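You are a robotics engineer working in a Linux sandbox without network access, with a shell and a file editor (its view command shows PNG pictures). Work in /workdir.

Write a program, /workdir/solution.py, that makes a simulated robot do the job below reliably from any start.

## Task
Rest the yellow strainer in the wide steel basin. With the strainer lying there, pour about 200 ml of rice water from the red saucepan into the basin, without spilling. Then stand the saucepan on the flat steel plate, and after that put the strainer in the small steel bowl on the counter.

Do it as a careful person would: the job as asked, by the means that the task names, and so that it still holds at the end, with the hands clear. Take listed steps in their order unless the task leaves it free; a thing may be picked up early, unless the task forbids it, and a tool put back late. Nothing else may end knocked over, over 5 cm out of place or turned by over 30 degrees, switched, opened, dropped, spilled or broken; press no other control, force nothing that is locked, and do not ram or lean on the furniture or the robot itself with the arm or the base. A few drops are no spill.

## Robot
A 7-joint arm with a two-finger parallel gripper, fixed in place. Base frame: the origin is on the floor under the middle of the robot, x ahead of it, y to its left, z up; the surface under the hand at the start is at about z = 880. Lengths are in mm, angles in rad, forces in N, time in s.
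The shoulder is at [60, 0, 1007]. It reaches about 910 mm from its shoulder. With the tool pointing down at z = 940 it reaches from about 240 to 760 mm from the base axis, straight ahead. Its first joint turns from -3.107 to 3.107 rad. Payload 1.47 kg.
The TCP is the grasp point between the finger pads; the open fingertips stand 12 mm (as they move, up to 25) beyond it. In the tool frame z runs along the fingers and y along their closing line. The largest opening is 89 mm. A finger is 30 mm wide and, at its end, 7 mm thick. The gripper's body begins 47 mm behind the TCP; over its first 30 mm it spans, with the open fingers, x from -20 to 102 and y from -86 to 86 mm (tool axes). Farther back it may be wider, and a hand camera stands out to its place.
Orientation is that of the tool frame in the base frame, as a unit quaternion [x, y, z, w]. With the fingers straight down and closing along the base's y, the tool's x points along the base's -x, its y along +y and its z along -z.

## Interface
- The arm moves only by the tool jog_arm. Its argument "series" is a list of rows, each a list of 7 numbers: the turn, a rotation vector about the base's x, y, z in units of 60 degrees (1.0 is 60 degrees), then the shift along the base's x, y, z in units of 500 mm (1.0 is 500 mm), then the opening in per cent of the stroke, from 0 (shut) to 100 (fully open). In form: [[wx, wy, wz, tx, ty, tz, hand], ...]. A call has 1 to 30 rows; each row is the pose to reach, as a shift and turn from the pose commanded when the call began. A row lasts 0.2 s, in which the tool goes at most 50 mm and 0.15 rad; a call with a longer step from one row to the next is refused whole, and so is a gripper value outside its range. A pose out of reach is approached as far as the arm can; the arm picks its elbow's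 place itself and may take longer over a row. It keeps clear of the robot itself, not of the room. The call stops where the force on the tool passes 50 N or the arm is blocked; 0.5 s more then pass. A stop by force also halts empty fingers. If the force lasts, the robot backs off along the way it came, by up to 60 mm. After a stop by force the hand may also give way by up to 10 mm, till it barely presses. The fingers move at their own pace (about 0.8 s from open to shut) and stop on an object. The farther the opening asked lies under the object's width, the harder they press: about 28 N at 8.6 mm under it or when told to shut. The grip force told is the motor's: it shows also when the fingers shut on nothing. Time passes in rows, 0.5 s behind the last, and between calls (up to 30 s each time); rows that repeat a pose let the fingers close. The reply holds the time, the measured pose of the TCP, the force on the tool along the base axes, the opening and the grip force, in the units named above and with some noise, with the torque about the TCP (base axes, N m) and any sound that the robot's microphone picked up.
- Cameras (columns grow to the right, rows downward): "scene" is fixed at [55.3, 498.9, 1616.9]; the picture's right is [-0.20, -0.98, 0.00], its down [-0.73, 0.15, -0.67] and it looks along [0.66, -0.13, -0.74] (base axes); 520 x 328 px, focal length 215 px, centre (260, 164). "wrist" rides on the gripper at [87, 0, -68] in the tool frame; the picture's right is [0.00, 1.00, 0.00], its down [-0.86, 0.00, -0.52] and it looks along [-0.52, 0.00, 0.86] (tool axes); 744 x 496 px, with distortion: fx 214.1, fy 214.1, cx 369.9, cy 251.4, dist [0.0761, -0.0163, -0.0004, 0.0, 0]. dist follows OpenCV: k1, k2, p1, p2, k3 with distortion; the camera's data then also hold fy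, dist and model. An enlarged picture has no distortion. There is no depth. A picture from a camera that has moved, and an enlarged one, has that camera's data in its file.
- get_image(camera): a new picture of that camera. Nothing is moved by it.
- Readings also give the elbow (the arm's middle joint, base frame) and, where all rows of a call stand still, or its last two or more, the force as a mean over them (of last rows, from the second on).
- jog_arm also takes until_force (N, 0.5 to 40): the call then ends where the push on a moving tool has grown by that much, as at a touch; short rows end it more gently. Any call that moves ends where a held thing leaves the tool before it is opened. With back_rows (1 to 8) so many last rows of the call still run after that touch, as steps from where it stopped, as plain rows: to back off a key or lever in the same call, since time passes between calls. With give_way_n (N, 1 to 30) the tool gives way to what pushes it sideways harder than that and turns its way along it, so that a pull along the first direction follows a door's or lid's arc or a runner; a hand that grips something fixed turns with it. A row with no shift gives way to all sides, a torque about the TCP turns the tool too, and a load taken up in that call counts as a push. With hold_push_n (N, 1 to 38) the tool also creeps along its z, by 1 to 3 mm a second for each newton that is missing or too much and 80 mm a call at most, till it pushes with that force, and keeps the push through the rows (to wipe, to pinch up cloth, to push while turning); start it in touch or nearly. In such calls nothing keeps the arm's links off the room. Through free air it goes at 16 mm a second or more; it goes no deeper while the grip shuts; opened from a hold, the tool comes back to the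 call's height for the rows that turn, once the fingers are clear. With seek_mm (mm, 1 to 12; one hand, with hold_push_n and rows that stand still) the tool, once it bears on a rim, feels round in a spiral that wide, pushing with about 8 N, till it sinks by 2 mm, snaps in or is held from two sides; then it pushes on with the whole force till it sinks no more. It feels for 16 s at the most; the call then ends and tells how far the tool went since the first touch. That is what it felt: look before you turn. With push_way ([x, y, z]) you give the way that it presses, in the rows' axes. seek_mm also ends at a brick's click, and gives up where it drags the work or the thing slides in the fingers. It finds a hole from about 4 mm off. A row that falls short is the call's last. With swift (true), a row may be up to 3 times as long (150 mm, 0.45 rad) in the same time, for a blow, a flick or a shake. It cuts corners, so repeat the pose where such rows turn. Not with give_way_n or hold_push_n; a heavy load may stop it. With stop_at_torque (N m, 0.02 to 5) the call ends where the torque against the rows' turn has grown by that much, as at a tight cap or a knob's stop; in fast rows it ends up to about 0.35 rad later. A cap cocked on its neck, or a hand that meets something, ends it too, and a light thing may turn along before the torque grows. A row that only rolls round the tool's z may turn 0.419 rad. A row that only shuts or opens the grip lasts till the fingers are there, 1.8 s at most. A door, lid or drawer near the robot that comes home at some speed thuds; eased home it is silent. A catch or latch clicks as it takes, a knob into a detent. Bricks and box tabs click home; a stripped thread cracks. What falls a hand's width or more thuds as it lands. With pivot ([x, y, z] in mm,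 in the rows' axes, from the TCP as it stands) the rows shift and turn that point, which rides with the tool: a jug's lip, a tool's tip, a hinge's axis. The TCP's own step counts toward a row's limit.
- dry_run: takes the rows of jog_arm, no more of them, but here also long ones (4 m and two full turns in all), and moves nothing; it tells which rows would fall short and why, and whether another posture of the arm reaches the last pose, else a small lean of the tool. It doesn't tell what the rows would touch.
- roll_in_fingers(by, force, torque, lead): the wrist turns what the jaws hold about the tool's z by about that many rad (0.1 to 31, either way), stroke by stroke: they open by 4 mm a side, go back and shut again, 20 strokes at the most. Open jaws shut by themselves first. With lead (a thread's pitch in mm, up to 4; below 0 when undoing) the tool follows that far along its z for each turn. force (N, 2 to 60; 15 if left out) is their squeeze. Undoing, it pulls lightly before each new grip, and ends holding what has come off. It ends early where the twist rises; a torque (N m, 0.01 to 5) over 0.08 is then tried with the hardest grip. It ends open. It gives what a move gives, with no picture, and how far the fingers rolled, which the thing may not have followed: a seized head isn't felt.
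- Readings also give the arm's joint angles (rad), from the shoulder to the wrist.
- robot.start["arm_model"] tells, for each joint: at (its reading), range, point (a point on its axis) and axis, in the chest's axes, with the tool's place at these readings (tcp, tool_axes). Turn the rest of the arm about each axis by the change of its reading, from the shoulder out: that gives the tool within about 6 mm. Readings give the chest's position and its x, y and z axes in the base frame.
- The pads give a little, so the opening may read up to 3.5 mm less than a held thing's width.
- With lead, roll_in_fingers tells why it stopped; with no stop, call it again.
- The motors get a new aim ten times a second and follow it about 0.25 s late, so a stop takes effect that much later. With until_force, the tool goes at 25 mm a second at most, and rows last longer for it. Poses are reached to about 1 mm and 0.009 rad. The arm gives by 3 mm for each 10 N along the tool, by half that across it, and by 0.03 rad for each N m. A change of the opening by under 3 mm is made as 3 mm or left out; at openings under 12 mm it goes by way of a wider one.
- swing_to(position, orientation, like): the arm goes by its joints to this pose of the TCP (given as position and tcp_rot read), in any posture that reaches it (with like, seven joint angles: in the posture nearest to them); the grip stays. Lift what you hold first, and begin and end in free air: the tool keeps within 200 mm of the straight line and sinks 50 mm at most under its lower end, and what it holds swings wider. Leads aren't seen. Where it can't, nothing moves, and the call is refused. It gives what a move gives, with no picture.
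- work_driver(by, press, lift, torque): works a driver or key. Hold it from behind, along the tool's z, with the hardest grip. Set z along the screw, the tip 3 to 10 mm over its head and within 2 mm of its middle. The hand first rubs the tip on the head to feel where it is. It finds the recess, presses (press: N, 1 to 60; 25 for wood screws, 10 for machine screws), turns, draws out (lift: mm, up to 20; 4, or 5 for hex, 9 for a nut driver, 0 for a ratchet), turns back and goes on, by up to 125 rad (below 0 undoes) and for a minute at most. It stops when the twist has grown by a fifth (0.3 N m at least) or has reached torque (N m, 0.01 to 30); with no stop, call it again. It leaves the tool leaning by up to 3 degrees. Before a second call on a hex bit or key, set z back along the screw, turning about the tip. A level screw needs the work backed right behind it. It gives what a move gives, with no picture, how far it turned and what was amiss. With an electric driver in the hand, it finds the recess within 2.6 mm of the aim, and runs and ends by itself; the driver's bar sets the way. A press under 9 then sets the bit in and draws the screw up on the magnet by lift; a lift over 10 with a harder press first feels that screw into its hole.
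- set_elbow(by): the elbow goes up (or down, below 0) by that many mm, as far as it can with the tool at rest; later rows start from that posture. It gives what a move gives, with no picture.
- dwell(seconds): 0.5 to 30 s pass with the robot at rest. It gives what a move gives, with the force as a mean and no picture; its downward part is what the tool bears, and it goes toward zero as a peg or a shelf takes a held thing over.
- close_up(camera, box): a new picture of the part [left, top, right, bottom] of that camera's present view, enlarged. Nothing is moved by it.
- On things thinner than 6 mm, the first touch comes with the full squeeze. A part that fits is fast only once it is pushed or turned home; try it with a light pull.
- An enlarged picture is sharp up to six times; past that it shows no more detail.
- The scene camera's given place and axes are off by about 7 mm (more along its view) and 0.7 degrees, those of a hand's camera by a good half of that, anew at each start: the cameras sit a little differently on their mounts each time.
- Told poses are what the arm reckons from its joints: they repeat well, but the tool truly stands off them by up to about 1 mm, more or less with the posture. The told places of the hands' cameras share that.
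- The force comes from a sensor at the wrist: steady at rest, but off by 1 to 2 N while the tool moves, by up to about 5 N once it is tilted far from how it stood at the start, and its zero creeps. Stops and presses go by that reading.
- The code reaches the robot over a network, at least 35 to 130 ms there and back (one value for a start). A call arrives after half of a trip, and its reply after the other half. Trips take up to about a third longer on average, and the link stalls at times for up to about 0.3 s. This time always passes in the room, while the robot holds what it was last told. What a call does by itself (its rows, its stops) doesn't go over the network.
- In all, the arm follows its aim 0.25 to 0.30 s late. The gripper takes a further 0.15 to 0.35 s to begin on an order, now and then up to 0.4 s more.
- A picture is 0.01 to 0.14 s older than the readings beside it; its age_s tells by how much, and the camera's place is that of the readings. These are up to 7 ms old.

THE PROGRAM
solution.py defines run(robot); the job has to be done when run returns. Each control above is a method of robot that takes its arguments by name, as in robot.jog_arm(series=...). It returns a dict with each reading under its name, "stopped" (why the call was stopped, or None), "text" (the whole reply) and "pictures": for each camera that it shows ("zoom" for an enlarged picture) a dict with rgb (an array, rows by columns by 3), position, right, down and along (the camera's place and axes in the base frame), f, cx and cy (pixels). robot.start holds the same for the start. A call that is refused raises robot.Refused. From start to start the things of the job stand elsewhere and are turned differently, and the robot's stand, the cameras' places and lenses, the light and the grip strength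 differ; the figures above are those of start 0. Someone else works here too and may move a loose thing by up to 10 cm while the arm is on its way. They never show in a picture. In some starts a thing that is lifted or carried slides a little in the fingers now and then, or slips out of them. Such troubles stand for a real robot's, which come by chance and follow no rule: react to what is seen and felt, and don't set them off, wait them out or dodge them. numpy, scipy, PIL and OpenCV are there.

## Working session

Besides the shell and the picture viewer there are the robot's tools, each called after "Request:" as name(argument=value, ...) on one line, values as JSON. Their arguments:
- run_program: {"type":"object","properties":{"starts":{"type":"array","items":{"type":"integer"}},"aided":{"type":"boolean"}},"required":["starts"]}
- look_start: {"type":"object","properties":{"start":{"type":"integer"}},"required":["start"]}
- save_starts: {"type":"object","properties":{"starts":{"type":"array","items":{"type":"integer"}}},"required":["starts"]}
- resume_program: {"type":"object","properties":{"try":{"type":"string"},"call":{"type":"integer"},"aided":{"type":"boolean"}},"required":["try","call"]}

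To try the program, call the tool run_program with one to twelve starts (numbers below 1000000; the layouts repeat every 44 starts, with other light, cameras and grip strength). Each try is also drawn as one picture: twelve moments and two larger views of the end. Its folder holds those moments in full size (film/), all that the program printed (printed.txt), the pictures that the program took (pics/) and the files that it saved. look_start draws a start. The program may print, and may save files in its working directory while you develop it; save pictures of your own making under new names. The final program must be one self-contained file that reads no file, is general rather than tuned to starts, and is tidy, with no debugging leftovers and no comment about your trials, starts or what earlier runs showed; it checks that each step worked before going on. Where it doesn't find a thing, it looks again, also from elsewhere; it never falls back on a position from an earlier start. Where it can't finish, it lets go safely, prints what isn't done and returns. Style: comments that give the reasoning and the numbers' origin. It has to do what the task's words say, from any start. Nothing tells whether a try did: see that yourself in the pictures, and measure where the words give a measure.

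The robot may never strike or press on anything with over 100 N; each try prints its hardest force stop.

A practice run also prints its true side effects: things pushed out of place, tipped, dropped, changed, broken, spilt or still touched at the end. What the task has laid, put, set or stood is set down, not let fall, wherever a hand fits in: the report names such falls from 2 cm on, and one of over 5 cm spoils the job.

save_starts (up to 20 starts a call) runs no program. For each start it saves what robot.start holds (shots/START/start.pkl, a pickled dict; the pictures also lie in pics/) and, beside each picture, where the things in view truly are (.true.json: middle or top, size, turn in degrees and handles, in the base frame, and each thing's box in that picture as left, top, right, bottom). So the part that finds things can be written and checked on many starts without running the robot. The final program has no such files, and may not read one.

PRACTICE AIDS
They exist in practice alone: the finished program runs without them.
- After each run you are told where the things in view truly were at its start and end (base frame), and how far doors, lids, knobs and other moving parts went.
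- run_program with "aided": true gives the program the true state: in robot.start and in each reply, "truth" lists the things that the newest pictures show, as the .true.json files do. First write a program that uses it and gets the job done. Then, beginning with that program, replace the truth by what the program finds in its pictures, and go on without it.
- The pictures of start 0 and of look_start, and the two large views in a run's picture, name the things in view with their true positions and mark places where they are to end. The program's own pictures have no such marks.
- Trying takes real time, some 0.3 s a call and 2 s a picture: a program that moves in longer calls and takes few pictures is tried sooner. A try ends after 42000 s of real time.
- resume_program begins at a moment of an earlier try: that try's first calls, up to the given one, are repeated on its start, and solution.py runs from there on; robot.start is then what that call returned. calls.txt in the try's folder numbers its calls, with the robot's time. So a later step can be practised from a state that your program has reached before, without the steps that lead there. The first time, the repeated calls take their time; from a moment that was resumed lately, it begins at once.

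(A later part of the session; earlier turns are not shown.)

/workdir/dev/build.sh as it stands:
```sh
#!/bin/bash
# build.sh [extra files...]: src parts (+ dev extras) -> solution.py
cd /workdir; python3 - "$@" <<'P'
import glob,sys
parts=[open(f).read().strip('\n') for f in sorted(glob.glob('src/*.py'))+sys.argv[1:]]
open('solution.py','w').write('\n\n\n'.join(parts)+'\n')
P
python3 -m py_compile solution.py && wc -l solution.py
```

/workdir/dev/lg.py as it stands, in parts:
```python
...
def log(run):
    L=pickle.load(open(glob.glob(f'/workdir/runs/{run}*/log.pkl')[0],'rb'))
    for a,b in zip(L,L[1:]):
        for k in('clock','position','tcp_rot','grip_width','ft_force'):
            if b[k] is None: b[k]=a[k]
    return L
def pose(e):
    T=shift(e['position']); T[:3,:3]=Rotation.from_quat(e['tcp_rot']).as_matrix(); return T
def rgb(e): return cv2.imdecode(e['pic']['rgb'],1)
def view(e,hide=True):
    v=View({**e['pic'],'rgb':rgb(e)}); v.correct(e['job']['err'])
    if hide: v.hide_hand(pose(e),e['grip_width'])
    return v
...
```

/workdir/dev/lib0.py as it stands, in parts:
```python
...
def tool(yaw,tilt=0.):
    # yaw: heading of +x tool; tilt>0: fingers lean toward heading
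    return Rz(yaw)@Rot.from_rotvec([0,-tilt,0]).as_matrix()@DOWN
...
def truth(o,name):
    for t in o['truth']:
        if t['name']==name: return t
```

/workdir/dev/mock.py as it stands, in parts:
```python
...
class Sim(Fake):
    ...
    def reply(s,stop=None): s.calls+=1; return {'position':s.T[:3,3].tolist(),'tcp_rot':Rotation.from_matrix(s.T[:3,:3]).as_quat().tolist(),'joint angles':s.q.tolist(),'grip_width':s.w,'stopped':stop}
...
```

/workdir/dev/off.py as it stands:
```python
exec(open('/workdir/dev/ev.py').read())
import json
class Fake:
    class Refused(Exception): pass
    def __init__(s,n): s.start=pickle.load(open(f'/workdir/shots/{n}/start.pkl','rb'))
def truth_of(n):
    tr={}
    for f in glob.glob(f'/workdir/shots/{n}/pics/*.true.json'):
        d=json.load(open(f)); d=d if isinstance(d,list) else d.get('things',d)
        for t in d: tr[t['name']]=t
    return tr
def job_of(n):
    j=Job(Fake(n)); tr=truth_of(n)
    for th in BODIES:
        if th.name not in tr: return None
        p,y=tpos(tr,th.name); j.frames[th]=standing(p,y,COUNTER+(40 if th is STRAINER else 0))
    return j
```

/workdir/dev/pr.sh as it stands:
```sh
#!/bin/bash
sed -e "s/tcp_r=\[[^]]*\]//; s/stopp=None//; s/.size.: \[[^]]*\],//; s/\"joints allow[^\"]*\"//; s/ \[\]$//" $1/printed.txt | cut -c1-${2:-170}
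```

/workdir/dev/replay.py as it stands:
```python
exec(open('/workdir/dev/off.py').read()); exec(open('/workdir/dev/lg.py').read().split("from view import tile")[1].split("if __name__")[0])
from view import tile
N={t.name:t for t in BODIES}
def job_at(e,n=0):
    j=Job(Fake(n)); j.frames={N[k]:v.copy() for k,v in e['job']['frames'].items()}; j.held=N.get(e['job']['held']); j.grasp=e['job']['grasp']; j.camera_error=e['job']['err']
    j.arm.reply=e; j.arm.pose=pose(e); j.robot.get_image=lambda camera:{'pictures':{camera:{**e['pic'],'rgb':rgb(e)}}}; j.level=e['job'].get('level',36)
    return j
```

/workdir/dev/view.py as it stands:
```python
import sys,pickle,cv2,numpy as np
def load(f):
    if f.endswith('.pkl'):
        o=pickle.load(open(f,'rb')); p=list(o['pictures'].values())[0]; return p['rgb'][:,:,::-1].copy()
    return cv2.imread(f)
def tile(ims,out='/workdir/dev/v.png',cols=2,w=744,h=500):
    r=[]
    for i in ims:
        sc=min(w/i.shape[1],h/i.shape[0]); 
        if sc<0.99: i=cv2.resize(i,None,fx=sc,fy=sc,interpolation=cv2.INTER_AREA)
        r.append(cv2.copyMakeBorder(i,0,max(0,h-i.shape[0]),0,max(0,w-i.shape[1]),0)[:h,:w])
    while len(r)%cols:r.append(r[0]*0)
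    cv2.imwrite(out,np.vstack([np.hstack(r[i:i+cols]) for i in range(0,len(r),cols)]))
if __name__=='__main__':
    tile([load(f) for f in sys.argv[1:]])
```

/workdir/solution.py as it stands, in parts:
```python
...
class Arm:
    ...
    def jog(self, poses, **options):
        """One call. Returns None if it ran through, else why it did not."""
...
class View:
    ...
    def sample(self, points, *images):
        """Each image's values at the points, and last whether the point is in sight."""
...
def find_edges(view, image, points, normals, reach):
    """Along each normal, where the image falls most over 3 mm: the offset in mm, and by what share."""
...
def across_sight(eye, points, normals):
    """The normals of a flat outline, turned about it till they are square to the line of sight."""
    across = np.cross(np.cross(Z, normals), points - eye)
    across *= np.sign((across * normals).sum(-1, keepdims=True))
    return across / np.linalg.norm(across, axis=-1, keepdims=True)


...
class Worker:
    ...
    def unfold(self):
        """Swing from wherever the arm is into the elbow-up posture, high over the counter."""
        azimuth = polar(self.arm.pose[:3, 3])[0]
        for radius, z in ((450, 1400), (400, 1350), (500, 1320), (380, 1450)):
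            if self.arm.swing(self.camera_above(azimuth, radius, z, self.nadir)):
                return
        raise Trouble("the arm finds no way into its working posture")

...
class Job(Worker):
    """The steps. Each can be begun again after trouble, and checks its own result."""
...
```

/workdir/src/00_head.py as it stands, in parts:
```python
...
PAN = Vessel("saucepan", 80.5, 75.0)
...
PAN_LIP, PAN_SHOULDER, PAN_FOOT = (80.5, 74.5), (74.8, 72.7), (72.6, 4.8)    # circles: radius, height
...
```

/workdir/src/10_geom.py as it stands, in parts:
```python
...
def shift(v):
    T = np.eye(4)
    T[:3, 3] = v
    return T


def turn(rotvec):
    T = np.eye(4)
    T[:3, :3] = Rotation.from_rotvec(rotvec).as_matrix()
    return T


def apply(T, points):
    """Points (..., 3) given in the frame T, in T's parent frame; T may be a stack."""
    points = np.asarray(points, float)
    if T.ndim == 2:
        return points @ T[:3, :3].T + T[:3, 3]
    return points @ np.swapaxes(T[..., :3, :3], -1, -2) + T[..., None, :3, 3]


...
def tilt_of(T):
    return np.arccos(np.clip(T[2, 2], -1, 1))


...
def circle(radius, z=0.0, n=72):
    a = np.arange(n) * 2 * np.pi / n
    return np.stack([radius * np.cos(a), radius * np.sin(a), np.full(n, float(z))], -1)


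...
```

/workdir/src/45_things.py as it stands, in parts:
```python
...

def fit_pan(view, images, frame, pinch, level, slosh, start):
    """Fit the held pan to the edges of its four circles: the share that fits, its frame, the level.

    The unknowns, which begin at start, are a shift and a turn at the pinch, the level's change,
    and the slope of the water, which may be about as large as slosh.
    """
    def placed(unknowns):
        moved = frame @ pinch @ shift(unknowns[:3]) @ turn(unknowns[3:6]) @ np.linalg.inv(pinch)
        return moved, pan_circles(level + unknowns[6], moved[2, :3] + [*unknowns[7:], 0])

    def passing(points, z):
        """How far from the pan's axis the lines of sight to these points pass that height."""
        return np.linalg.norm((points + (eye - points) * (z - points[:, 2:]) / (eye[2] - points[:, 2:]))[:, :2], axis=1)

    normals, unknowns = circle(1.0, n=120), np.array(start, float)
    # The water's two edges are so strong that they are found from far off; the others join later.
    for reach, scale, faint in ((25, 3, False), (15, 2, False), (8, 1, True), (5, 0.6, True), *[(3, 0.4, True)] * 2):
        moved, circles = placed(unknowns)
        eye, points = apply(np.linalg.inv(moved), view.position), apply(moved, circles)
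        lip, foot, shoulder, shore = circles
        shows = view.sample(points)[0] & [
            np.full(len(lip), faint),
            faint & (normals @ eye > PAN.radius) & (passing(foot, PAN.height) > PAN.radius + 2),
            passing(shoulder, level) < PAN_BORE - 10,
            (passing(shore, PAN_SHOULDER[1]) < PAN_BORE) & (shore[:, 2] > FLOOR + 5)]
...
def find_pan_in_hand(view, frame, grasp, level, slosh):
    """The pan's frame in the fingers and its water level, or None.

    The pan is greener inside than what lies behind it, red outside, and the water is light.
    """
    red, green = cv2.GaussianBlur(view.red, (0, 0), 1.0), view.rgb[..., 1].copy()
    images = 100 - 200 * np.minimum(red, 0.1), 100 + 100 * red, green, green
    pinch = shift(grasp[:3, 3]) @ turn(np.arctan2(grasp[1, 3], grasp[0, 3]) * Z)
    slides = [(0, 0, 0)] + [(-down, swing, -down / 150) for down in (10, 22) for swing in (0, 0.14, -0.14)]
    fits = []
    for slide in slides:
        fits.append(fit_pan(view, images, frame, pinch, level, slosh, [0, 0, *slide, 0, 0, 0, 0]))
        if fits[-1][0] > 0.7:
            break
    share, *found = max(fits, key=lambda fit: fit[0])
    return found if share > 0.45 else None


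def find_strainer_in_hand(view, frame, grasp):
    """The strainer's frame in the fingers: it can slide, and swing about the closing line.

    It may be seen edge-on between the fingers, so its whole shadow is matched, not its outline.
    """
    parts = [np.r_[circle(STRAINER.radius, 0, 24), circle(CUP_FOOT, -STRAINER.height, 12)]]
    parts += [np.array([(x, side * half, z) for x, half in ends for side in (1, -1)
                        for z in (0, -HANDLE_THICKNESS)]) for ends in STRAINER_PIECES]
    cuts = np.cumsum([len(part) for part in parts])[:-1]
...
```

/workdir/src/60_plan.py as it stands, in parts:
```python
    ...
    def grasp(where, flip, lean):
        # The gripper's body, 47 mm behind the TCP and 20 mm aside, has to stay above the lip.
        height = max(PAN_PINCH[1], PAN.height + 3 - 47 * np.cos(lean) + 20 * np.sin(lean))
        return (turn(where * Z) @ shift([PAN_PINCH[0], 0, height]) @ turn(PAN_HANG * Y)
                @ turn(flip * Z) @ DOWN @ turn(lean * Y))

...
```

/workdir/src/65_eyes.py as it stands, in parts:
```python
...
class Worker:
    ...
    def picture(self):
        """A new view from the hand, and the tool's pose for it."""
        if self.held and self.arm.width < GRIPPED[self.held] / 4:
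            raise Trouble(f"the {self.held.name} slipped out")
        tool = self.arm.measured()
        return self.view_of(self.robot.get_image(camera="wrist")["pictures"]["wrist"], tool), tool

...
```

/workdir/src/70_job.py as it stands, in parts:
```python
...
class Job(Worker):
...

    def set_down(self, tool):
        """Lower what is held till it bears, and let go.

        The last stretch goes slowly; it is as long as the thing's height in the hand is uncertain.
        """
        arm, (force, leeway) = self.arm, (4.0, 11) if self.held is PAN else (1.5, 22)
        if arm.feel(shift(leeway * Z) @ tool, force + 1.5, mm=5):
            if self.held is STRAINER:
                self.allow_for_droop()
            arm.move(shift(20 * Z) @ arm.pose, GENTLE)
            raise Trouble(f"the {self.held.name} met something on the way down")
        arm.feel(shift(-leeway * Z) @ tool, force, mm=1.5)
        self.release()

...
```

View /workdir/dev/v.png

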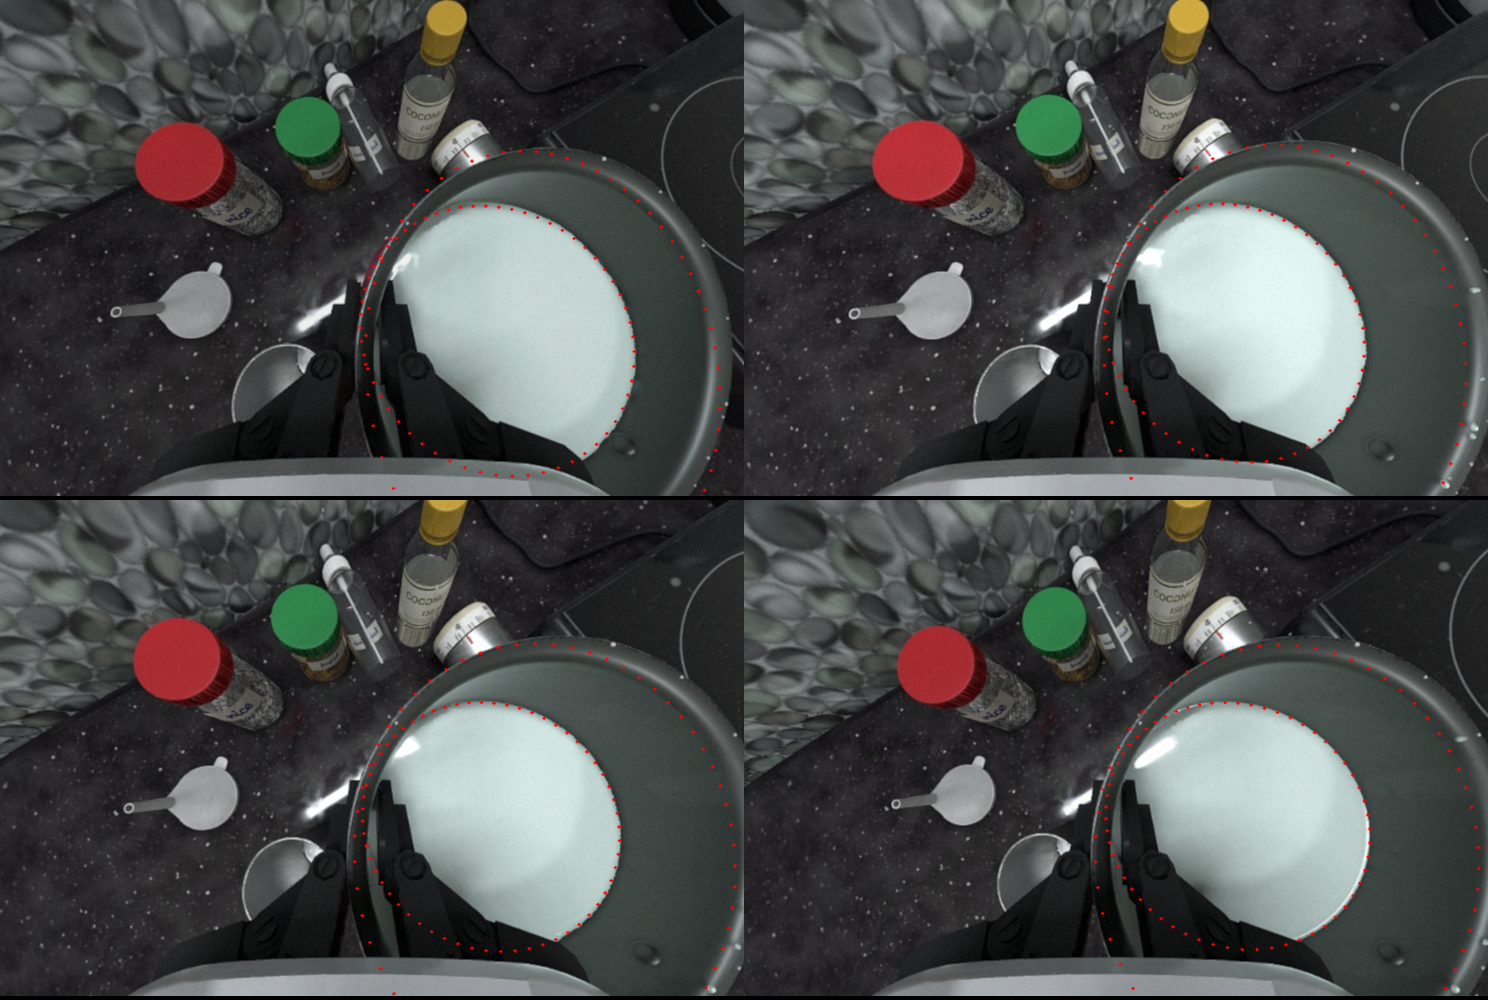

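```bash
cd /workdir; cat src/40_view.py | sed -n 1,135p; cat > dev/t15.py <<'E'
exec(open('/workdir/dev/replay.py').read())
for f in sorted(glob.glob('/workdir/runs/024*/log.pkl')):
    L=pickle.load(open(f,'rb')); s=[]
    i0=[i for i,e in enumerate(L) if 'pic' in e and e['job']['held']=='saucepan'][0]
    e=[e for e in L[:i0] if 'pic' in e][-1]; j=job_at(e); v,tool=j.picture(); h=find_pan_in_hand(v,j.frames[PAN],shift([72,0,46]),j.level,0.05)
    pre=[e['ft_force'][2] for e in L[i0-8:i0-3] if e['call']=='jog_arm']
    post=[e['ft_force'][2] for e in L[i0-1:i0+3] if e['call']=='jog_arm']
    print(f.split('/')[-2],'hover L %.1f'%h[1],'w %.2f'%(np.mean(pre)-np.mean(post)),pre,post)
E
python3 dev/t15.py
```

```text
# ---------------------------------------------------------------- pictures

class View:
    """A picture with its camera, and a mask of the pixels that show the room."""

    def __init__(self, picture):
        self.rgb = np.asarray(picture["rgb"], np.float32)
        self.position = np.asarray(picture["position"], float)
        self.axes = np.array([picture["right"], picture["down"], picture["along"]], float)
        self.focal = np.array([picture["f"], picture.get("fy") or picture["f"]], float)
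        self.centre = np.array([picture["cx"], picture["cy"]], float)
        self.dist = np.zeros(5) if picture.get("dist") is None else np.asarray(picture["dist"], float)
        self.free = np.ones(self.rgb.shape[:2], np.float32)
        # Green tells steel and the pan's grey lip from both the counter and the red wall;
        # its logarithm makes edges independent of the light.
        self.light = np.log(self.rgb[..., 1] + 12)
        red, green, blue = np.moveaxis(self.rgb, -1, 0)
        self.yellow = (np.minimum(red, green) - blue) / (green + 40)
        self.red = (red - green) / (red + green + 40)

    def correct(self, error):
        """Apply a mounting error: a shift and a turn, both in the camera's own axes."""
        self.position = self.position + error[:3] @ self.axes
        self.axes = Rotation.from_rotvec(error[3:]).as_matrix() @ self.axes

    def project(self, points):
        """Pixels of base-frame points; those behind or far beside the camera land outside."""
        local = (np.asarray(points, float) - self.position) @ self.axes.T
        depth = np.maximum(local[..., 2], 1e-3)
        x, y = local[..., 0] / depth, local[..., 1] / depth
        k1, k2, p1, p2, k3 = self.dist
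        r2 = np.minimum(x * x + y * y, 4.0)      # the lens model folds back beyond this
        gain = 1 + r2 * (k1 + r2 * (k2 + r2 * k3))
        if self.dist.any():
            x, y = (x * gain + 2 * p1 * x * y + p2 * (r2 + 2 * x * x),
                    y * gain + 2 * p2 * x * y + p1 * (r2 + 2 * y * y))
        return np.clip(np.stack([x, y], -1) * self.focal + self.centre - 0.5, -5000, 5000)

    def sample(self, points, *images):
        """Each image's values at the points, and last whether the point is in sight."""
        uv = self.project(points).astype(np.float32)
        flat = uv.reshape(-1, 2)
        flat = np.pad(flat, ((0, -len(flat) % 1000), (0, 0))).reshape(-1, 1000, 2)
        count, shape = uv[..., 0].size, uv.shape[:-1]
        values = [cv2.remap(image, flat, None, cv2.INTER_LINEAR, borderMode=cv2.BORDER_REPLICATE)
                  for image in images]
        values.append(cv2.remap(self.free, flat, None, cv2.INTER_LINEAR) > 0.99)
        return [value.ravel()[:count].reshape(shape) for value in values]

    def hide(self, corners, margin):
        """Mask the convex body with these corners, grown by that many mm at its distance."""
        pairs = np.linspace(corners[:, None], corners[None], 5).reshape(-1, 3)
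        pairs = pairs[(pairs - self.position) @ self.axes[2] > 5]
        if len(pairs) < 3:
            return
        hull = cv2.convexHull(self.project(pairs).round().astype(np.int32))
        grow = margin * self.focal[0] / np.linalg.norm(corners.mean(0) - self.position)
        cv2.fillConvexPoly(self.free, hull, 0)
        cv2.polylines(self.free, [hull], True, 0, max(1, int(2 * grow)))

    def hide_hand(self, tool, width):
        """Mask the fingers, their links and the gripper's body."""
        def body(*outline, half=16):
            return apply(tool, [(x, y, z) for y, z in outline for x in (-half, half)])

        inner, tip = width / 2, fingertip(width)
        for side in (1, -1):
            self.hide(body((side * inner, tip), (side * (inner + 8), tip),
                           (side * inner, tip - 50), (side * (inner + 15), tip - 50)), 5)
            self.hide(body((side * (inner + 3), tip - 45), (side * (inner + 22), tip - 45),
                           (side * 10, -80), (side * (inner + 45), -70), half=18), 5)
        self.hide(body((-55, -49), (55, -49), (-55, -90), (55, -90), half=38), 1)


def fingertip(width):
    """How far the fingertips stand beyond the TCP: 24.3 mm shut (by touch), 12 mm open."""
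    return 24.3 - 12.3 * (width / STROKE) ** 2


def grid(low, high, z, step):
    x, y = np.meshgrid(np.arange(low[0], high[0], step), np.arange(low[1], high[1], step))
    return np.stack([x, y, np.full_like(x, z)], -1)


def rim_scores(views, vessel, low, high, step=2.0):
    """For each place between low and high, the share of a vessel's rim that shows there.

    Every rim is lighter inside than out, so the picture's slope points at its middle.
    """
    n = int(vessel.radius / step) + 3
    plane = grid(np.subtract(low, n * step), np.add(high, n * step), COUNTER + vessel.height, step)
    x, y = np.meshgrid(np.arange(-n, n + 1.0), np.arange(-n, n + 1.0))
    distance = np.hypot(x, y) + 1e-9
    ring = np.maximum(0, 1 - np.abs(distance - vessel.radius / step))
    ring /= ring.sum()
    total, sight = 0, 0
    for view in views:
        light, seen = view.sample(plane, view.light)
        seen = cv2.erode(seen.astype(np.float32), np.ones((5, 5)))
        light = cv2.GaussianBlur(light, (0, 0), 1.0)
        gx, gy = (cv2.Sobel(light, cv2.CV_32F, *order) / (8 * step) for order in ((1, 0), (0, 1)))
        weight = seen / (np.hypot(gx, gy) + 0.03)        # strong edges all count alike
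        score = -(cv2.filter2D(gx * weight, -1, ring * x / distance)
                  + cv2.filter2D(gy * weight, -1, ring * y / distance))
        if len(views) > 1:                               # views disagree by the camera's error
            score = 0.9 * cv2.dilate(score, np.ones((5, 5))) + 0.1 * score
        total, sight = total + score, sight + cv2.filter2D(seen, -1, ring)
    inner = np.s_[n:-n, n:-n]
    return plane[inner][..., :2], (total / (sight + 0.25))[inner]


def find_edges(view, image, points, normals, reach):
    """Along each normal, where the image falls most over 3 mm: the offset in mm, and by what share."""
    offsets = np.arange(-reach - 1.5, reach + 1.51, 0.25)
    values, seen = view.sample(points[:, None] + offsets[:, None] * normals[:, None], image)
    values = cv2.GaussianBlur(values, (0, 0), sigmaX=2, sigmaY=0.01)
    before, after = values[:, :-12], values[:, 12:]
    falls = before - after
    best = falls.argmax(1)
    rows = np.arange(len(points))
    share = falls[rows, best] / (np.maximum(before, after)[rows, best] + 12)
    inside = seen.all(1) & (best > 0) & (best < before.shape[1] - 1)
    return offsets[6:-6][best], np.where(inside, share, 0)


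def across_sight(eye, points, normals):
    """The normals of a flat outline, turned about it till they are square to the line of sight."""
    across = np.cross(np.cross(Z, normals), points - eye)
    across *= np.sign((across * normals).sum(-1, keepdims=True))
    return across / np.linalg.norm(across, axis=-1, keepdims=True)


def robust_fit(A, b, scale, prior):
    """Least squares that gives up on points a few scales off; also returns the inliers."""
    weight = np.ones(len(b))
024_start1 hover L 37.6 w 8.63 [0.4, 0.6, 0.8] [-8.2, -8.2, -7.7]
024_start12 hover L 37.9 w 8.37 [0.0, 0.0, 0.1] [-8.6, -8.4, -8.0]
024_start20 hover L 37.8 w 8.70 [-0.5, -0.4, -0.3] [-9.0, -9.3, -9.0]
024_start22 hover L 37.2 w 8.36 [0.6, 0.2, 0.4, 0.1] [-8.0, -8.2, -7.9]
024_start24 hover L 36.5 w 8.18 [-0.2, -0.6, -0.1, -0.1] [-8.4, -8.4, -8.5]
024_start27 hover L 39.3 w 8.10 [-0.4, -0.7, -0.3, -0.6] [-8.5, -9.2, -8.1]
024_start31 hover L 37.9 w 8.47 [0.1, 0.0, 0.0] [-8.4, -8.5, -8.4]
024_start4 hover L 38.4 w 8.53 [0.1, -0.3, -0.1] [-8.7, -8.6, -8.6]
024_start5 hover L 38.6 w 8.67 [0.4, 0.4, 0.3] [-8.1, -8.5, -8.3]
024_start6 hover L 37.5 w 8.57 [-0.1, 0.1, 0.0] [-8.6, -8.5, -8.6]
024_start8 hover L 37.6 w 8.43 [0.3, -0.1, 0.3] [-8.4, -8.4, -8.0]
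024_start9 hover L 37.3 w 8.43 [0.2, 0.1, 0.1] [-8.2, -8.5, -8.2]
```

```bash
cd /workdir; cp solution.py dev/solution_024.py; cat > dev/exp_w.py <<'E'

def run(robot):
    np.set_printoptions(precision=2,suppress=True,linewidth=200)
    job=Job(robot); job.unfold(); arm=job.arm; P=arm.pose.copy()
    for name,d,still in (('z1',[0,0,1],2),('z3',[0,0,3],2),('x2',[2,0,0],2),('z.3',[0,0,.3],2),('z1s4',[0,0,1],4),('none',[0,0,0],2),('z-2',[0,0,-2],3)):
        out=[];o2=[]; t=arm.reply['clock']
        for k in range(14):
            arm.jog(np.array([shift(np.array(d,float))@P]+[P]*(1+still)))
            out.append(arm.reply['ft_force'][2]); o2.append((arm.reply.get('mean force') or [0,0,9])[2])
        print(name,round((arm.reply['clock']-t)/14,1),'ft',np.array(out),'sd %.2f'%np.std(out)); print('    mean',np.array(o2),'m %.2f sd %.2f'%(np.mean(o2),np.std(o2)))
E
dev/build.sh dev/exp_w.py
```

```text
1631 solution.py
```

Request:
run_program(starts=[1,5], aided=true)

```text
start 1: the program ran to its end; ended at 148 s after 99 calls; force stops 0; side effects: none; picture: runs/025_start1/film.png
truly, at the start (base frame, mm): strainer middle [520.0, -71.0, 900.0], turned -47.0 degrees; steel basin middle [378.0, 160.0, 919.0], turned -66.0 degrees; saucepan middle [361.0, 541.0, 922.0], turned 53.0 degrees; steel plate middle [232.0, 761.0, 890.0], turned -116.0 degrees; steel bowl middle [496.0, 374.0, 906.0], turned -27.0 degrees
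truly, at the end (base frame, mm): strainer middle [520.0, -71.0, 900.0], turned -47.0 degrees; steel basin middle [378.0, 160.0, 919.0], turned -66.0 degrees; saucepan middle [361.0, 541.0, 922.0], turned 53.0 degrees; steel plate middle [232.0, 761.0, 890.0], turned -116.0 degrees; steel bowl middle [496.0, 374.0, 906.0], turned -27.0 degrees
z1 1.4 ft [0.3 0.4 0.3 0.3 0.3 0.4 0.3 0.4 0.4 0.3 0.4 0.3 0.4 0.3] sd 0.05
    mean [0.31 0.35 0.35 0.35 0.36 0.36 0.34 0.33 0.34 0.33 0.34 0.34 0.36 0.34] m 0.34 sd 0.01
z3 1.4 ft [0.3 0.3 0.5 0.6 0.4 0.4 0.5 0.9 0.2 0.5 0.5 0.7 0.2 0.6] sd 0.19
    mean [0.38 0.23 0.55 0.5  0.27 0.46 0.43 0.85 0.24 0.39 0.44 0.64 0.08 0.55] m 0.43 sd 0.19
x2 1.4 ft [ 0.3 -0.1  0.2 -0.1  0.3  0.7  0.3  0.2  0.3  0.3  0.2  0.3  0.   0.3] sd 0.19
    mean [ 0.21 -0.04  0.19  0.    0.18  0.63  0.29  0.19  0.4   0.31  0.19  0.18  0.08  0.28] m 0.22 sd 0.16
z.3 1.4 ft [0.3 0.3 0.4 0.4 0.4 0.4 0.4 0.4 0.4 0.3 0.4 0.4 0.3 0.4] sd 0.05
    mean [0.34 0.35 0.34 0.34 0.36 0.38 0.4  0.42 0.41 0.41 0.41 0.41 0.41 0.41] m 0.39 sd 0.03
z1s4 1.8 ft [0.2 0.3 0.4 0.4 0.4 0.4 0.4 0.3 0.4 0.3 0.4 0.4 0.4 0.4] sd 0.06
    mean [0.24 0.2  0.35 0.36 0.37 0.37 0.38 0.39 0.39 0.38 0.39 0.39 0.4  0.43] m 0.36 sd 0.06
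none 1.4 ft [0.4 0.4 0.5 0.5 0.5 0.5 0.4 0.4 0.4 0.5 0.4 0.5 0.4 0.5] sd 0.05
    mean [0.43 0.44 0.44 0.44 0.47 0.48 0.46 0.48 0.45 0.42 0.41 0.45 0.47 0.46] m 0.45 sd 0.02
z-2 1.6 ft [0.5 0.6 0.5 0.6 0.3 0.2 0.7 0.3 0.6 0.5 0.9 0.5 0.9 0.4] sd 0.20
    mean [0.51 0.56 0.52 0.55 0.34 0.37 0.66 0.36 0.63 0.55 0.83 0.58 0.95 0.47] m 0.56 sd 0.16

start 5: the program ran to its end; ended at 151 s after 99 calls; force stops 0; side effects: none; picture: runs/025_start5/film.png
truly, at the start (base frame, mm): strainer middle [302.0, -339.0, 900.0], turned 146.0 degrees; steel basin middle [744.0, -499.0, 921.0], turned 105.0 degrees; saucepan middle [444.0, 120.0, 922.0], turned 180.0 degrees; steel plate middle [443.0, 353.0, 890.0], turned -158.0 degrees; steel bowl middle [577.0, -64.0, 906.0], turned -170.0 degrees
truly, at the end (base frame, mm): strainer middle [302.0, -339.0, 900.0], turned 146.0 degrees; steel basin middle [744.0, -499.0, 921.0], turned 105.0 degrees; saucepan middle [444.0, 120.0, 922.0], turned 180.0 degrees; steel plate middle [443.0, 353.0, 890.0], turned -158.0 degrees; steel bowl middle [577.0, -64.0, 906.0], turned -170.0 degrees
z1 1.4 ft [0.  0.2 0.3 0.2 0.2 0.1 0.3 0.2 0.3 0.2 0.2 0.2 0.4 0.2] sd 0.09
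    mean [0.04 0.19 0.2  0.21 0.2  0.2  0.24 0.21 0.21 0.22 0.22 0.25 0.23 0.23] m 0.20 sd 0.05
z3 1.4 ft [0.  0.2 0.1 0.  0.  0.1 0.3 0.2 0.2 0.1 0.4 0.3 0.3 0.1] sd 0.12
    mean [ 0.02  0.18  0.05  0.11 -0.01  0.14  0.19  0.18  0.13  0.18  0.26  0.15  0.22  0.12] m 0.14 sd 0.07
x2 1.4 ft [-0.1  0.1  0.3  0.1  0.3  0.4  0.   0.  -0.1  0.3  0.   0.1  0.1  0. ] sd 0.15
    mean [-0.02  0.15  0.3   0.07  0.24  0.2   0.1  -0.09  0.04  0.26 -0.06  0.21  0.14  0.03] m 0.11 sd 0.12
z.3 1.4 ft [0.1 0.  0.  0.  0.2 0.1 0.  0.2 0.2 0.2 0.1 0.1 0.2 0.2] sd 0.08
    mean [0.02 0.   0.05 0.07 0.1  0.1  0.14 0.13 0.12 0.11 0.12 0.1  0.13 0.12] m 0.09 sd 0.04
z1s4 1.8 ft [ 0.1  0.5  0.5  0.4  0.1  0.1  0.2  0.1  0.1 -0.1  0.4  0.   0.   0.2] sd 0.18
    mean [0.08 0.41 0.44 0.43 0.1  0.06 0.07 0.09 0.08 0.07 0.34 0.05 0.01 0.21] m 0.17 sd 0.15
none 1.4 ft [0.1 0.3 0.  0.1 0.2 0.1 0.2 0.2 0.2 0.3 0.2 0.2 0.1 0.2] sd 0.08
    mean [0.19 0.2  0.2  0.16 0.17 0.2  0.2  0.19 0.21 0.2  0.23 0.24 0.22 0.19] m 0.20 sd 0.02
z-2 1.6 ft [ 0.2  0.2  0.   0.2  0.3  0.3  0.2 -0.1 -0.1 -0.2  0.   0.1  0.2  0.1] sd 0.15
    mean [ 0.12  0.15  0.01  0.22  0.31  0.34  0.13  0.09 -0.03 -0.02  0.04  0.22  0.2   0.03] m 0.13 sd 0.11
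```

```bash
cd /workdir
cat > dev/t15.py <<'E'
exec(open('/workdir/dev/replay.py').read())
R=[]
for f in sorted(glob.glob('/workdir/runs/024*/log.pkl')):
    L=pickle.load(open(f,'rb')); s=[]
    i0=[i for i,e in enumerate(L) if 'pic' in e and e['job']['held']=='saucepan'][0]
    g=[i for i,e in enumerate(L) if e.get('tag')=='check']
    pre=[e['ft_force'][2] for e in L[i0-1:g[0]-2] if e['call']=='jog_arm'][-7:]
    post=[e['ft_force'][2] for e in L[g[-1]:g[-1]+14] if e['call']=='jog_arm' and 'set_down' not in e['stack'] and 'lower' not in e['stack'] and e['ft_force'][2]<-4][:7]
    v=re.findall(r'=(\d+)ml',open(f.replace('log.pkl','printed.txt')).read())[-1]
    print(f.split('/')[-2],'weighed %.0f'%((np.mean(post)-np.mean(pre))/.00981),'vision',v,len(pre),len(post))
E
python3 dev/t15.py
cat > dev/t16.py <<'E'
exec(open('/workdir/dev/replay.py').read())
rows=[]
for f in sorted(glob.glob('/workdir/runs/024*/log.pkl')):
    L=pickle.load(open(f,'rb'))
    for e in [e for e in L if e.get('tag')=='check'][:2]:
        j=job_at(e); v,tool=j.picture(); F,l=find_pan_in_hand(v,tool@np.linalg.inv(j.grasp),j.grasp,j.level,0.01)
        a0=np.arctan2(j.grasp[1,3],j.grasp[0,3]); nrm=circle(1.0,n=720)@turn(a0*Z)[:3,:3].T; c=PAN_LIP[0]*nrm+PAN_LIP[1]*Z
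        ac=across_sight(apply(np.linalg.inv(F),v.position),c,nrm)
        P=apply(F,(c[None]+np.arange(12,-16,-.4)[:,None,None]*ac[None]).reshape(-1,3)).reshape(-1,720,3)
        *ch,seen=v.sample(P,*[v.rgb[...,k].copy() for k in(2,1,0)])
        im=np.stack(ch,-1); m=im.mean(-1,keepdims=True); im=np.clip(m+2*(im-m),0,255); im=(255*(im/255)**.6).astype(np.uint8); im[~seen]//=4; im[30,::12]=(0,0,255); im[-1]=255
        cv2.putText(im,f.split('/')[-2][9:],(2,20),0,.6,(0,255,255)); rows.append(im)
cv2.imwrite('dev/v.png',np.vstack([np.hstack(rows[i:i+2]) for i in range(0,len(rows),2)]))
E
python3 dev/t16.py
```

```text
024_start1 weighed 243 vision 189 5 7
024_start12 weighed 201 vision 193 7 7
024_start20 weighed 256 vision 180 5 7
024_start22 weighed 208 vision 181 5 7
024_start24 weighed 207 vision 188 7 7
024_start27 weighed 203 vision 196 6 7
024_start31 weighed 186 vision 194 7 7
024_start4 weighed 239 vision 204 7 7
024_start5 weighed 233 vision 100 7 1
024_start6 weighed 214 vision 184 5 7
024_start8 weighed 221 vision 189 5 7
024_start9 weighed 202 vision 206 6 7
```

View /workdir/dev/v.png

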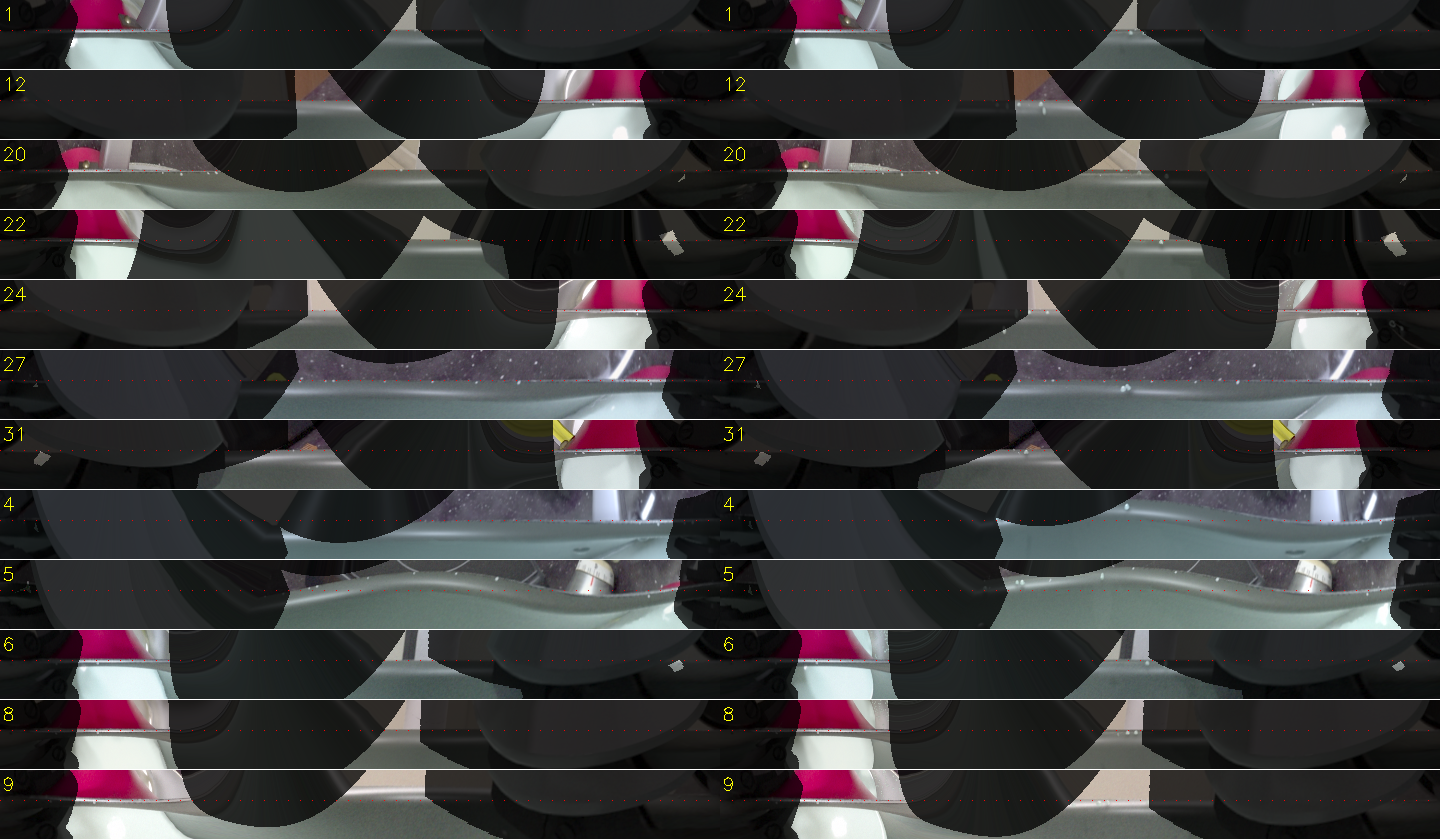

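```bash
cd /workdir
sed -n 135,220p src/40_view.py; cat > dev/t17.py <<'E'
exec(open('/workdir/dev/replay.py').read())
import os
if len(sys.argv)>1 and sys.argv[1].endswith('.py'): exec(open(sys.argv[1]).read())
ERR=[];t0=time.time()
for f in sorted(glob.glob('/workdir/runs/02[246789]*/log.pkl')):
    L=pickle.load(open(f,'rb')); G=None; out=[]; lev=37.5
    for i,e in enumerate(L):
        if not('pic' in e and e['call']=='get_image' and e.get('camera','wrist')=='wrist'): continue
        if e['job']['held']!='saucepan': G=None; continue
        t=truth(e).get('saucepan')
        if not t or e['grip_width']<2: continue
        j=job_at(e); v,tool=j.picture()
        if G is None: G=j.grasp
        ga='gauge' in e['stack']
        r=find_pan_in_hand(v,tool@np.linalg.inv(G),G,lev,0.01 if ga else 0.15)
        if not r: out.append(f'{i}:none'); ERR.append((9,9)); continue
        G=np.linalg.inv(r[0])@tool
        if ga: lev=r[1]
        dz=((np.array(t['centre'])-apply(r[0],[76,0,42]))@r[0][:3,:3])[2]; dt=np.degrees(tilt_of(r[0]))-t['tilt']; ERR.append((dz,dt))
        out.append((f'{i}:' if abs(dz)>2.5 or abs(dt)>1.5 else '')+f'{dz:.0f}/{dt:.0f}'+(f'[{r[1]:.1f}]' if ga else ''))
    print(f.split('/')[-2],*out)
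ERR=np.abs(ERR); print(len(ERR),'bad',((ERR[:,0]>2.5)|(ERR[:,1]>1.5)).sum(),'mean',ERR.mean(0),'s/pic',(time.time()-t0)/len(ERR))
E
python3 dev/t17.py
```

```text
    weight = np.ones(len(b))
    for width in (8, 4, 2, 1, 1, 1):
        solution = np.linalg.solve(A.T @ (A * weight[:, None]) + np.diag(prior), A.T @ (b * weight))
        weight = 1 / (1 + ((b - A @ solution) / (scale * width)) ** 2) ** 2
    return solution, np.abs(b - A @ solution) < 2 * scale


def fit_rim(view, vessel, centre, reach=6):
    """A rim's middle and its edge points; None unless enough of the right circle shows."""
    normals = circle(1.0, n=120)
    radius = vessel.radius
    for reach in (reach, 4, 3):
        points = np.r_[centre, COUNTER + vessel.height] + radius * normals
        offsets, falls = find_edges(view, view.rgb[..., 1], points, normals, reach)
        good = np.flatnonzero(falls > 0.1)
        if len(good) < 35:
            return None
        A = np.c_[normals[good, :2], np.ones(len(good))]
        change, inliers = robust_fit(A, offsets[good], 0.8, prior=[1e-3, 1e-3, 3.0])
        centre, radius = centre + change[:2], radius + change[2]
    in_sight = view.sample(points)[0].sum()
    if inliers.sum() < max(35, 0.55 * in_sight) or abs(radius / vessel.radius - 1) > 0.05:
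        return None
    return centre, (points + offsets[:, None] * normals)[good[inliers]]


def rule_out(places, scores, vessel, others):
    """No two vessels share a place; a round floor inside a bigger one isn't a rim."""
    for other, place in others.items():
        scores[np.linalg.norm(places - place, axis=-1) < vessel.radius + other.radius - 60] = -1


def find_rim(view, vessel, near, reach, others=None):
    """A vessel within reach (mm) of a place, as fit_rim gives it."""
    places, scores = rim_scores([view], vessel, near - reach, near + reach)
    rule_out(places, scores, vessel, others or {})
    fits = []
    for _ in range(3):                                   # a glint can outscore the rim
        peak = places.reshape(-1, 2)[scores.argmax()]
        scores[np.linalg.norm(places - peak, axis=-1) < 8] = -1
        fits.append(fit_rim(view, vessel, peak))
    return max(filter(None, fits), key=lambda fit: len(fit[1]), default=None)


def find_vessels(views):
    """The places of those vessels whose rims show in these views.

    The plainest rim goes first, and rules its place out for the rest.
    """
    places = {}
    for vessel in (BASIN, PLATE, PAN, BOWL):
        spots, scores = rim_scores(views, vessel, MAP_LOW, MAP_HIGH, 3.0)
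        rule_out(spots, scores, vessel, places)
        for _ in range(3):
            peak = spots.reshape(-1, 2)[scores.argmax()]
            scores[np.linalg.norm(spots - peak, axis=-1) < 30] = -1
            if any(find_rim(view, vessel, peak, 16) for view in views):
                places[vessel] = peak
                break
    return places


def mounting_error(views, places):
    """The hand camera's error that makes the rims agree between the views."""
    vessels, sightings = list(places), []
    for view in views:
        for i, vessel in enumerate(vessels):
            found = find_rim(view, vessel, places[vessel], 20)
            if found:
                sightings.append((view, i, (found[1][::3] - view.position) @ view.axes.T))

    def misfit(unknowns):
        error, things = unknowns[:6], unknowns[6:].reshape(-1, 3)
        spin = Rotation.from_rotvec(error[3:]).as_matrix()
        # The priors are the stated mounting errors; an edge shows within a mm of its rim.
        out = [error / ([5.0] * 3 + [0.008] * 3), things[:, 2] / 0.3, things[:, :2].ravel() / 50]
        for view, i, rays in sightings:
            eye, rays = view.position + error[:3] @ view.axes, rays @ spin @ view.axes
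            hits = eye[:2] + rays[:, :2] * (COUNTER + vessels[i].height - eye[2]) / rays[:, 2:]
            out.append(np.linalg.norm(hits - places[vessels[i]] - things[i, :2], axis=1)
                       - vessels[i].radius - things[i, 2])
        return np.concatenate(out)

    return least_squares(misfit, np.zeros(6 + 3 * len(vessels)), loss="soft_l1", x_scale="jac").x[:6]
022_start0 1/-1 -0/1 -0/-0 1/0 -0/0 -0/0 -0/0 -0/1 -0/1 -0/1 -1/1 -1/-1 -1/-0
022_start1 0/-1 -2/0 -0/-0 -1/0 -2/-0 -2/1 -1/1 -1/0 -1/0 75:7/3 77:7/3 79:9/4 81:8/2 1/0 -1/0 -1/-0 1/1 -2/1 -2/1 -1/1 -2/0 134:none 140:-3/0 142:-3/-0 144:-3/-1 146:-3/-1
022_start6 0/-0 1/1 1/0 0/-0 0/-0 -0/1 0/1 1/0 1/0 -0/0 2/0 89:5/-0 2/-0 2/-0 0/-1 114:3/-0 116:3/-1
022_start7 56:3/-1 61:3/0 0/0 -0/0 -0/0 0/0 -1/0 -1/0 -1/0 -1/0 -1/0 0/-1
024_start1 1/-0 -0/0 1/1 0/1[35.6] 1/0[24.8] 1/0[23.7] -0/-0 1/1
024_start12 49:4/-0 -1/-0 -1/0 -1/-0[35.6] -1/-0[24.3] -1/-0[23.4] -1/0 86:-3/1
024_start20 -0/1 -1/-0 -1/0 -0/0[35.6] -0/0[24.3] -1/-1 0/-0
024_start22 -1/-0 -0/0 -1/1 -1/1[35.4] -1/0[23.9] -2/-1 82:-4/-1
024_start24 1/-1 -1/1 -1/0 0/-0[35.8] 0/0[24.7] -0/0[23.9] -0/0 -1/1
024_start27 73:-3/-0 0/-0 -1/-1 -0/-1 0/-0[35.6] 0/0[25.8] 1/0[23.2] 1/-1 -1/-1 0/-1 1/0
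024_start31 -1/-0 -1/0 -0/0 0/-0[35.5] 0/1[24.2] -1/0[23.3] -0/0 -1/-0
024_start4 49:4/2 54:5/-2 57:3/-2 61:3/-0[34.7] 68:4/5[23.8] -0/0[21.8] -0/0 -1/-1
024_start5 50:-2/6 -2/-1 58:5/1 64:3/-1 83:-9/4 -2/-1 91:5/-0 93:-5/4 96:-5/-3 99:-6/-5 103:-6/3[34.7] 110:1/2[31.1] 118:2/3[28.6] 125:4/2[28.3]
024_start6 -0/0 0/0 0/-1 1/-0[35.3] 1/0[24.2] 1/-0[23.7] 0/1 -1/-1 -0/-1
024_start8 -1/-0 -0/-0 -1/0 -0/-0[35.7] -0/-0[24.8] 0/-0[23.7] 0/0 -2/-1
024_start9 -1/-0 -1/0 53:4/1 55:4/-2 58:4/1[39.2] -1/-0[29.1] -1/0[26.2] 77:-5/0 -1/-0
173 bad 39 mean [1.57 0.74] s/pic 0.11216741628040468
```

```bash
cd /workdir; cat > dev/fit2.py <<'E'
import os
KL=float(os.environ.get('KL',10)); KD=float(os.environ.get('KD',10)); SP=float(os.environ.get('SP',3)); EARLY=float(os.environ.get('EARLY',0.7)); DR=float(os.environ.get('DR',0)); R3=float(os.environ.get('R3',8))
def find_edges2(view, images, points, normals, reach):
    span=SP if len(images)>1 else 3; n=int(span*4)
    offsets = np.arange(-reach - span/2, reach + span/2+.01, 0.25)
    *values, seen = view.sample(points[:, None] + offsets[:, None] * normals[:, None], *images)
    values = np.array([cv2.GaussianBlur(v, (0, 0), sigmaX=2, sigmaY=0.01) for v in values])
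    before, after = values[..., :-n], values[..., n:]
    falls = np.maximum(before - after,0).sum(0)
    best = falls.argmax(1)
    rows = np.arange(len(points))
    share = falls[rows, best] / (np.maximum(before, after)[0, rows, best] + 12)
    inside = seen.all(1) & (best > 0) & (best < falls.shape[1] - 1)
    return offsets[n//2:-n//2][best], np.where(inside, share, 0)
src=open('/workdir/src/45_things.py').read()
a=src[src.index('def fit_pan'):src.index('def find_strainer_in_hand')]
a=a.replace('find_edges(','find_edges2(').replace('images = 100 - 200 * np.minimum(red, 0.1), 100 + 100 * red, green, green','images = [100 - 200 * np.minimum(red, 0.1),KL*view.light,-KD*view.light], [100 + 100 * red], [green], [green]').replace('> 0.7:','> EARLY:').replace('(8, 1, True)','(R3, R3/8, True)')
if DR: a=a.replace('slides = [(0, 0, 0)] +','slides = [(0, 0, 0),(0,0,DR),(0,0,-DR)] +')
exec(a)
E
for o in "KL=10 KD=10" "KL=20 KD=0" "KL=20 KD=10 SP=1.5" "KL=20 KD=20 SP=1.5" "KL=20 KD=10 SP=1.5 EARLY=0.95 DR=0.05" "KL=0 KD=0 EARLY=0.95 DR=0.05"; do echo $o; env $o python3 dev/t17.py dev/fit2.py | tail -1; done
```

```text
KL=10 KD=10
173 bad 49 mean [2.18 0.96] s/pic 0.090077481517902
KL=20 KD=0
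173 bad 57 mean [2.86 1.57] s/pic 0.11896582834982458
KL=20 KD=10 SP=1.5
173 bad 32 mean [1.72 0.83] s/pic 0.07650607169708075
KL=20 KD=20 SP=1.5
173 bad 39 mean [2.02 0.92] s/pic 0.07809222640329702
KL=20 KD=10 SP=1.5 EARLY=0.95 DR=0.05
173 bad 30 mean [1.73 0.86] s/pic 0.3231410470312041
KL=0 KD=0 EARLY=0.95 DR=0.05
173 bad 38 mean [1.57 0.71] s/pic 0.33858976198758695
```

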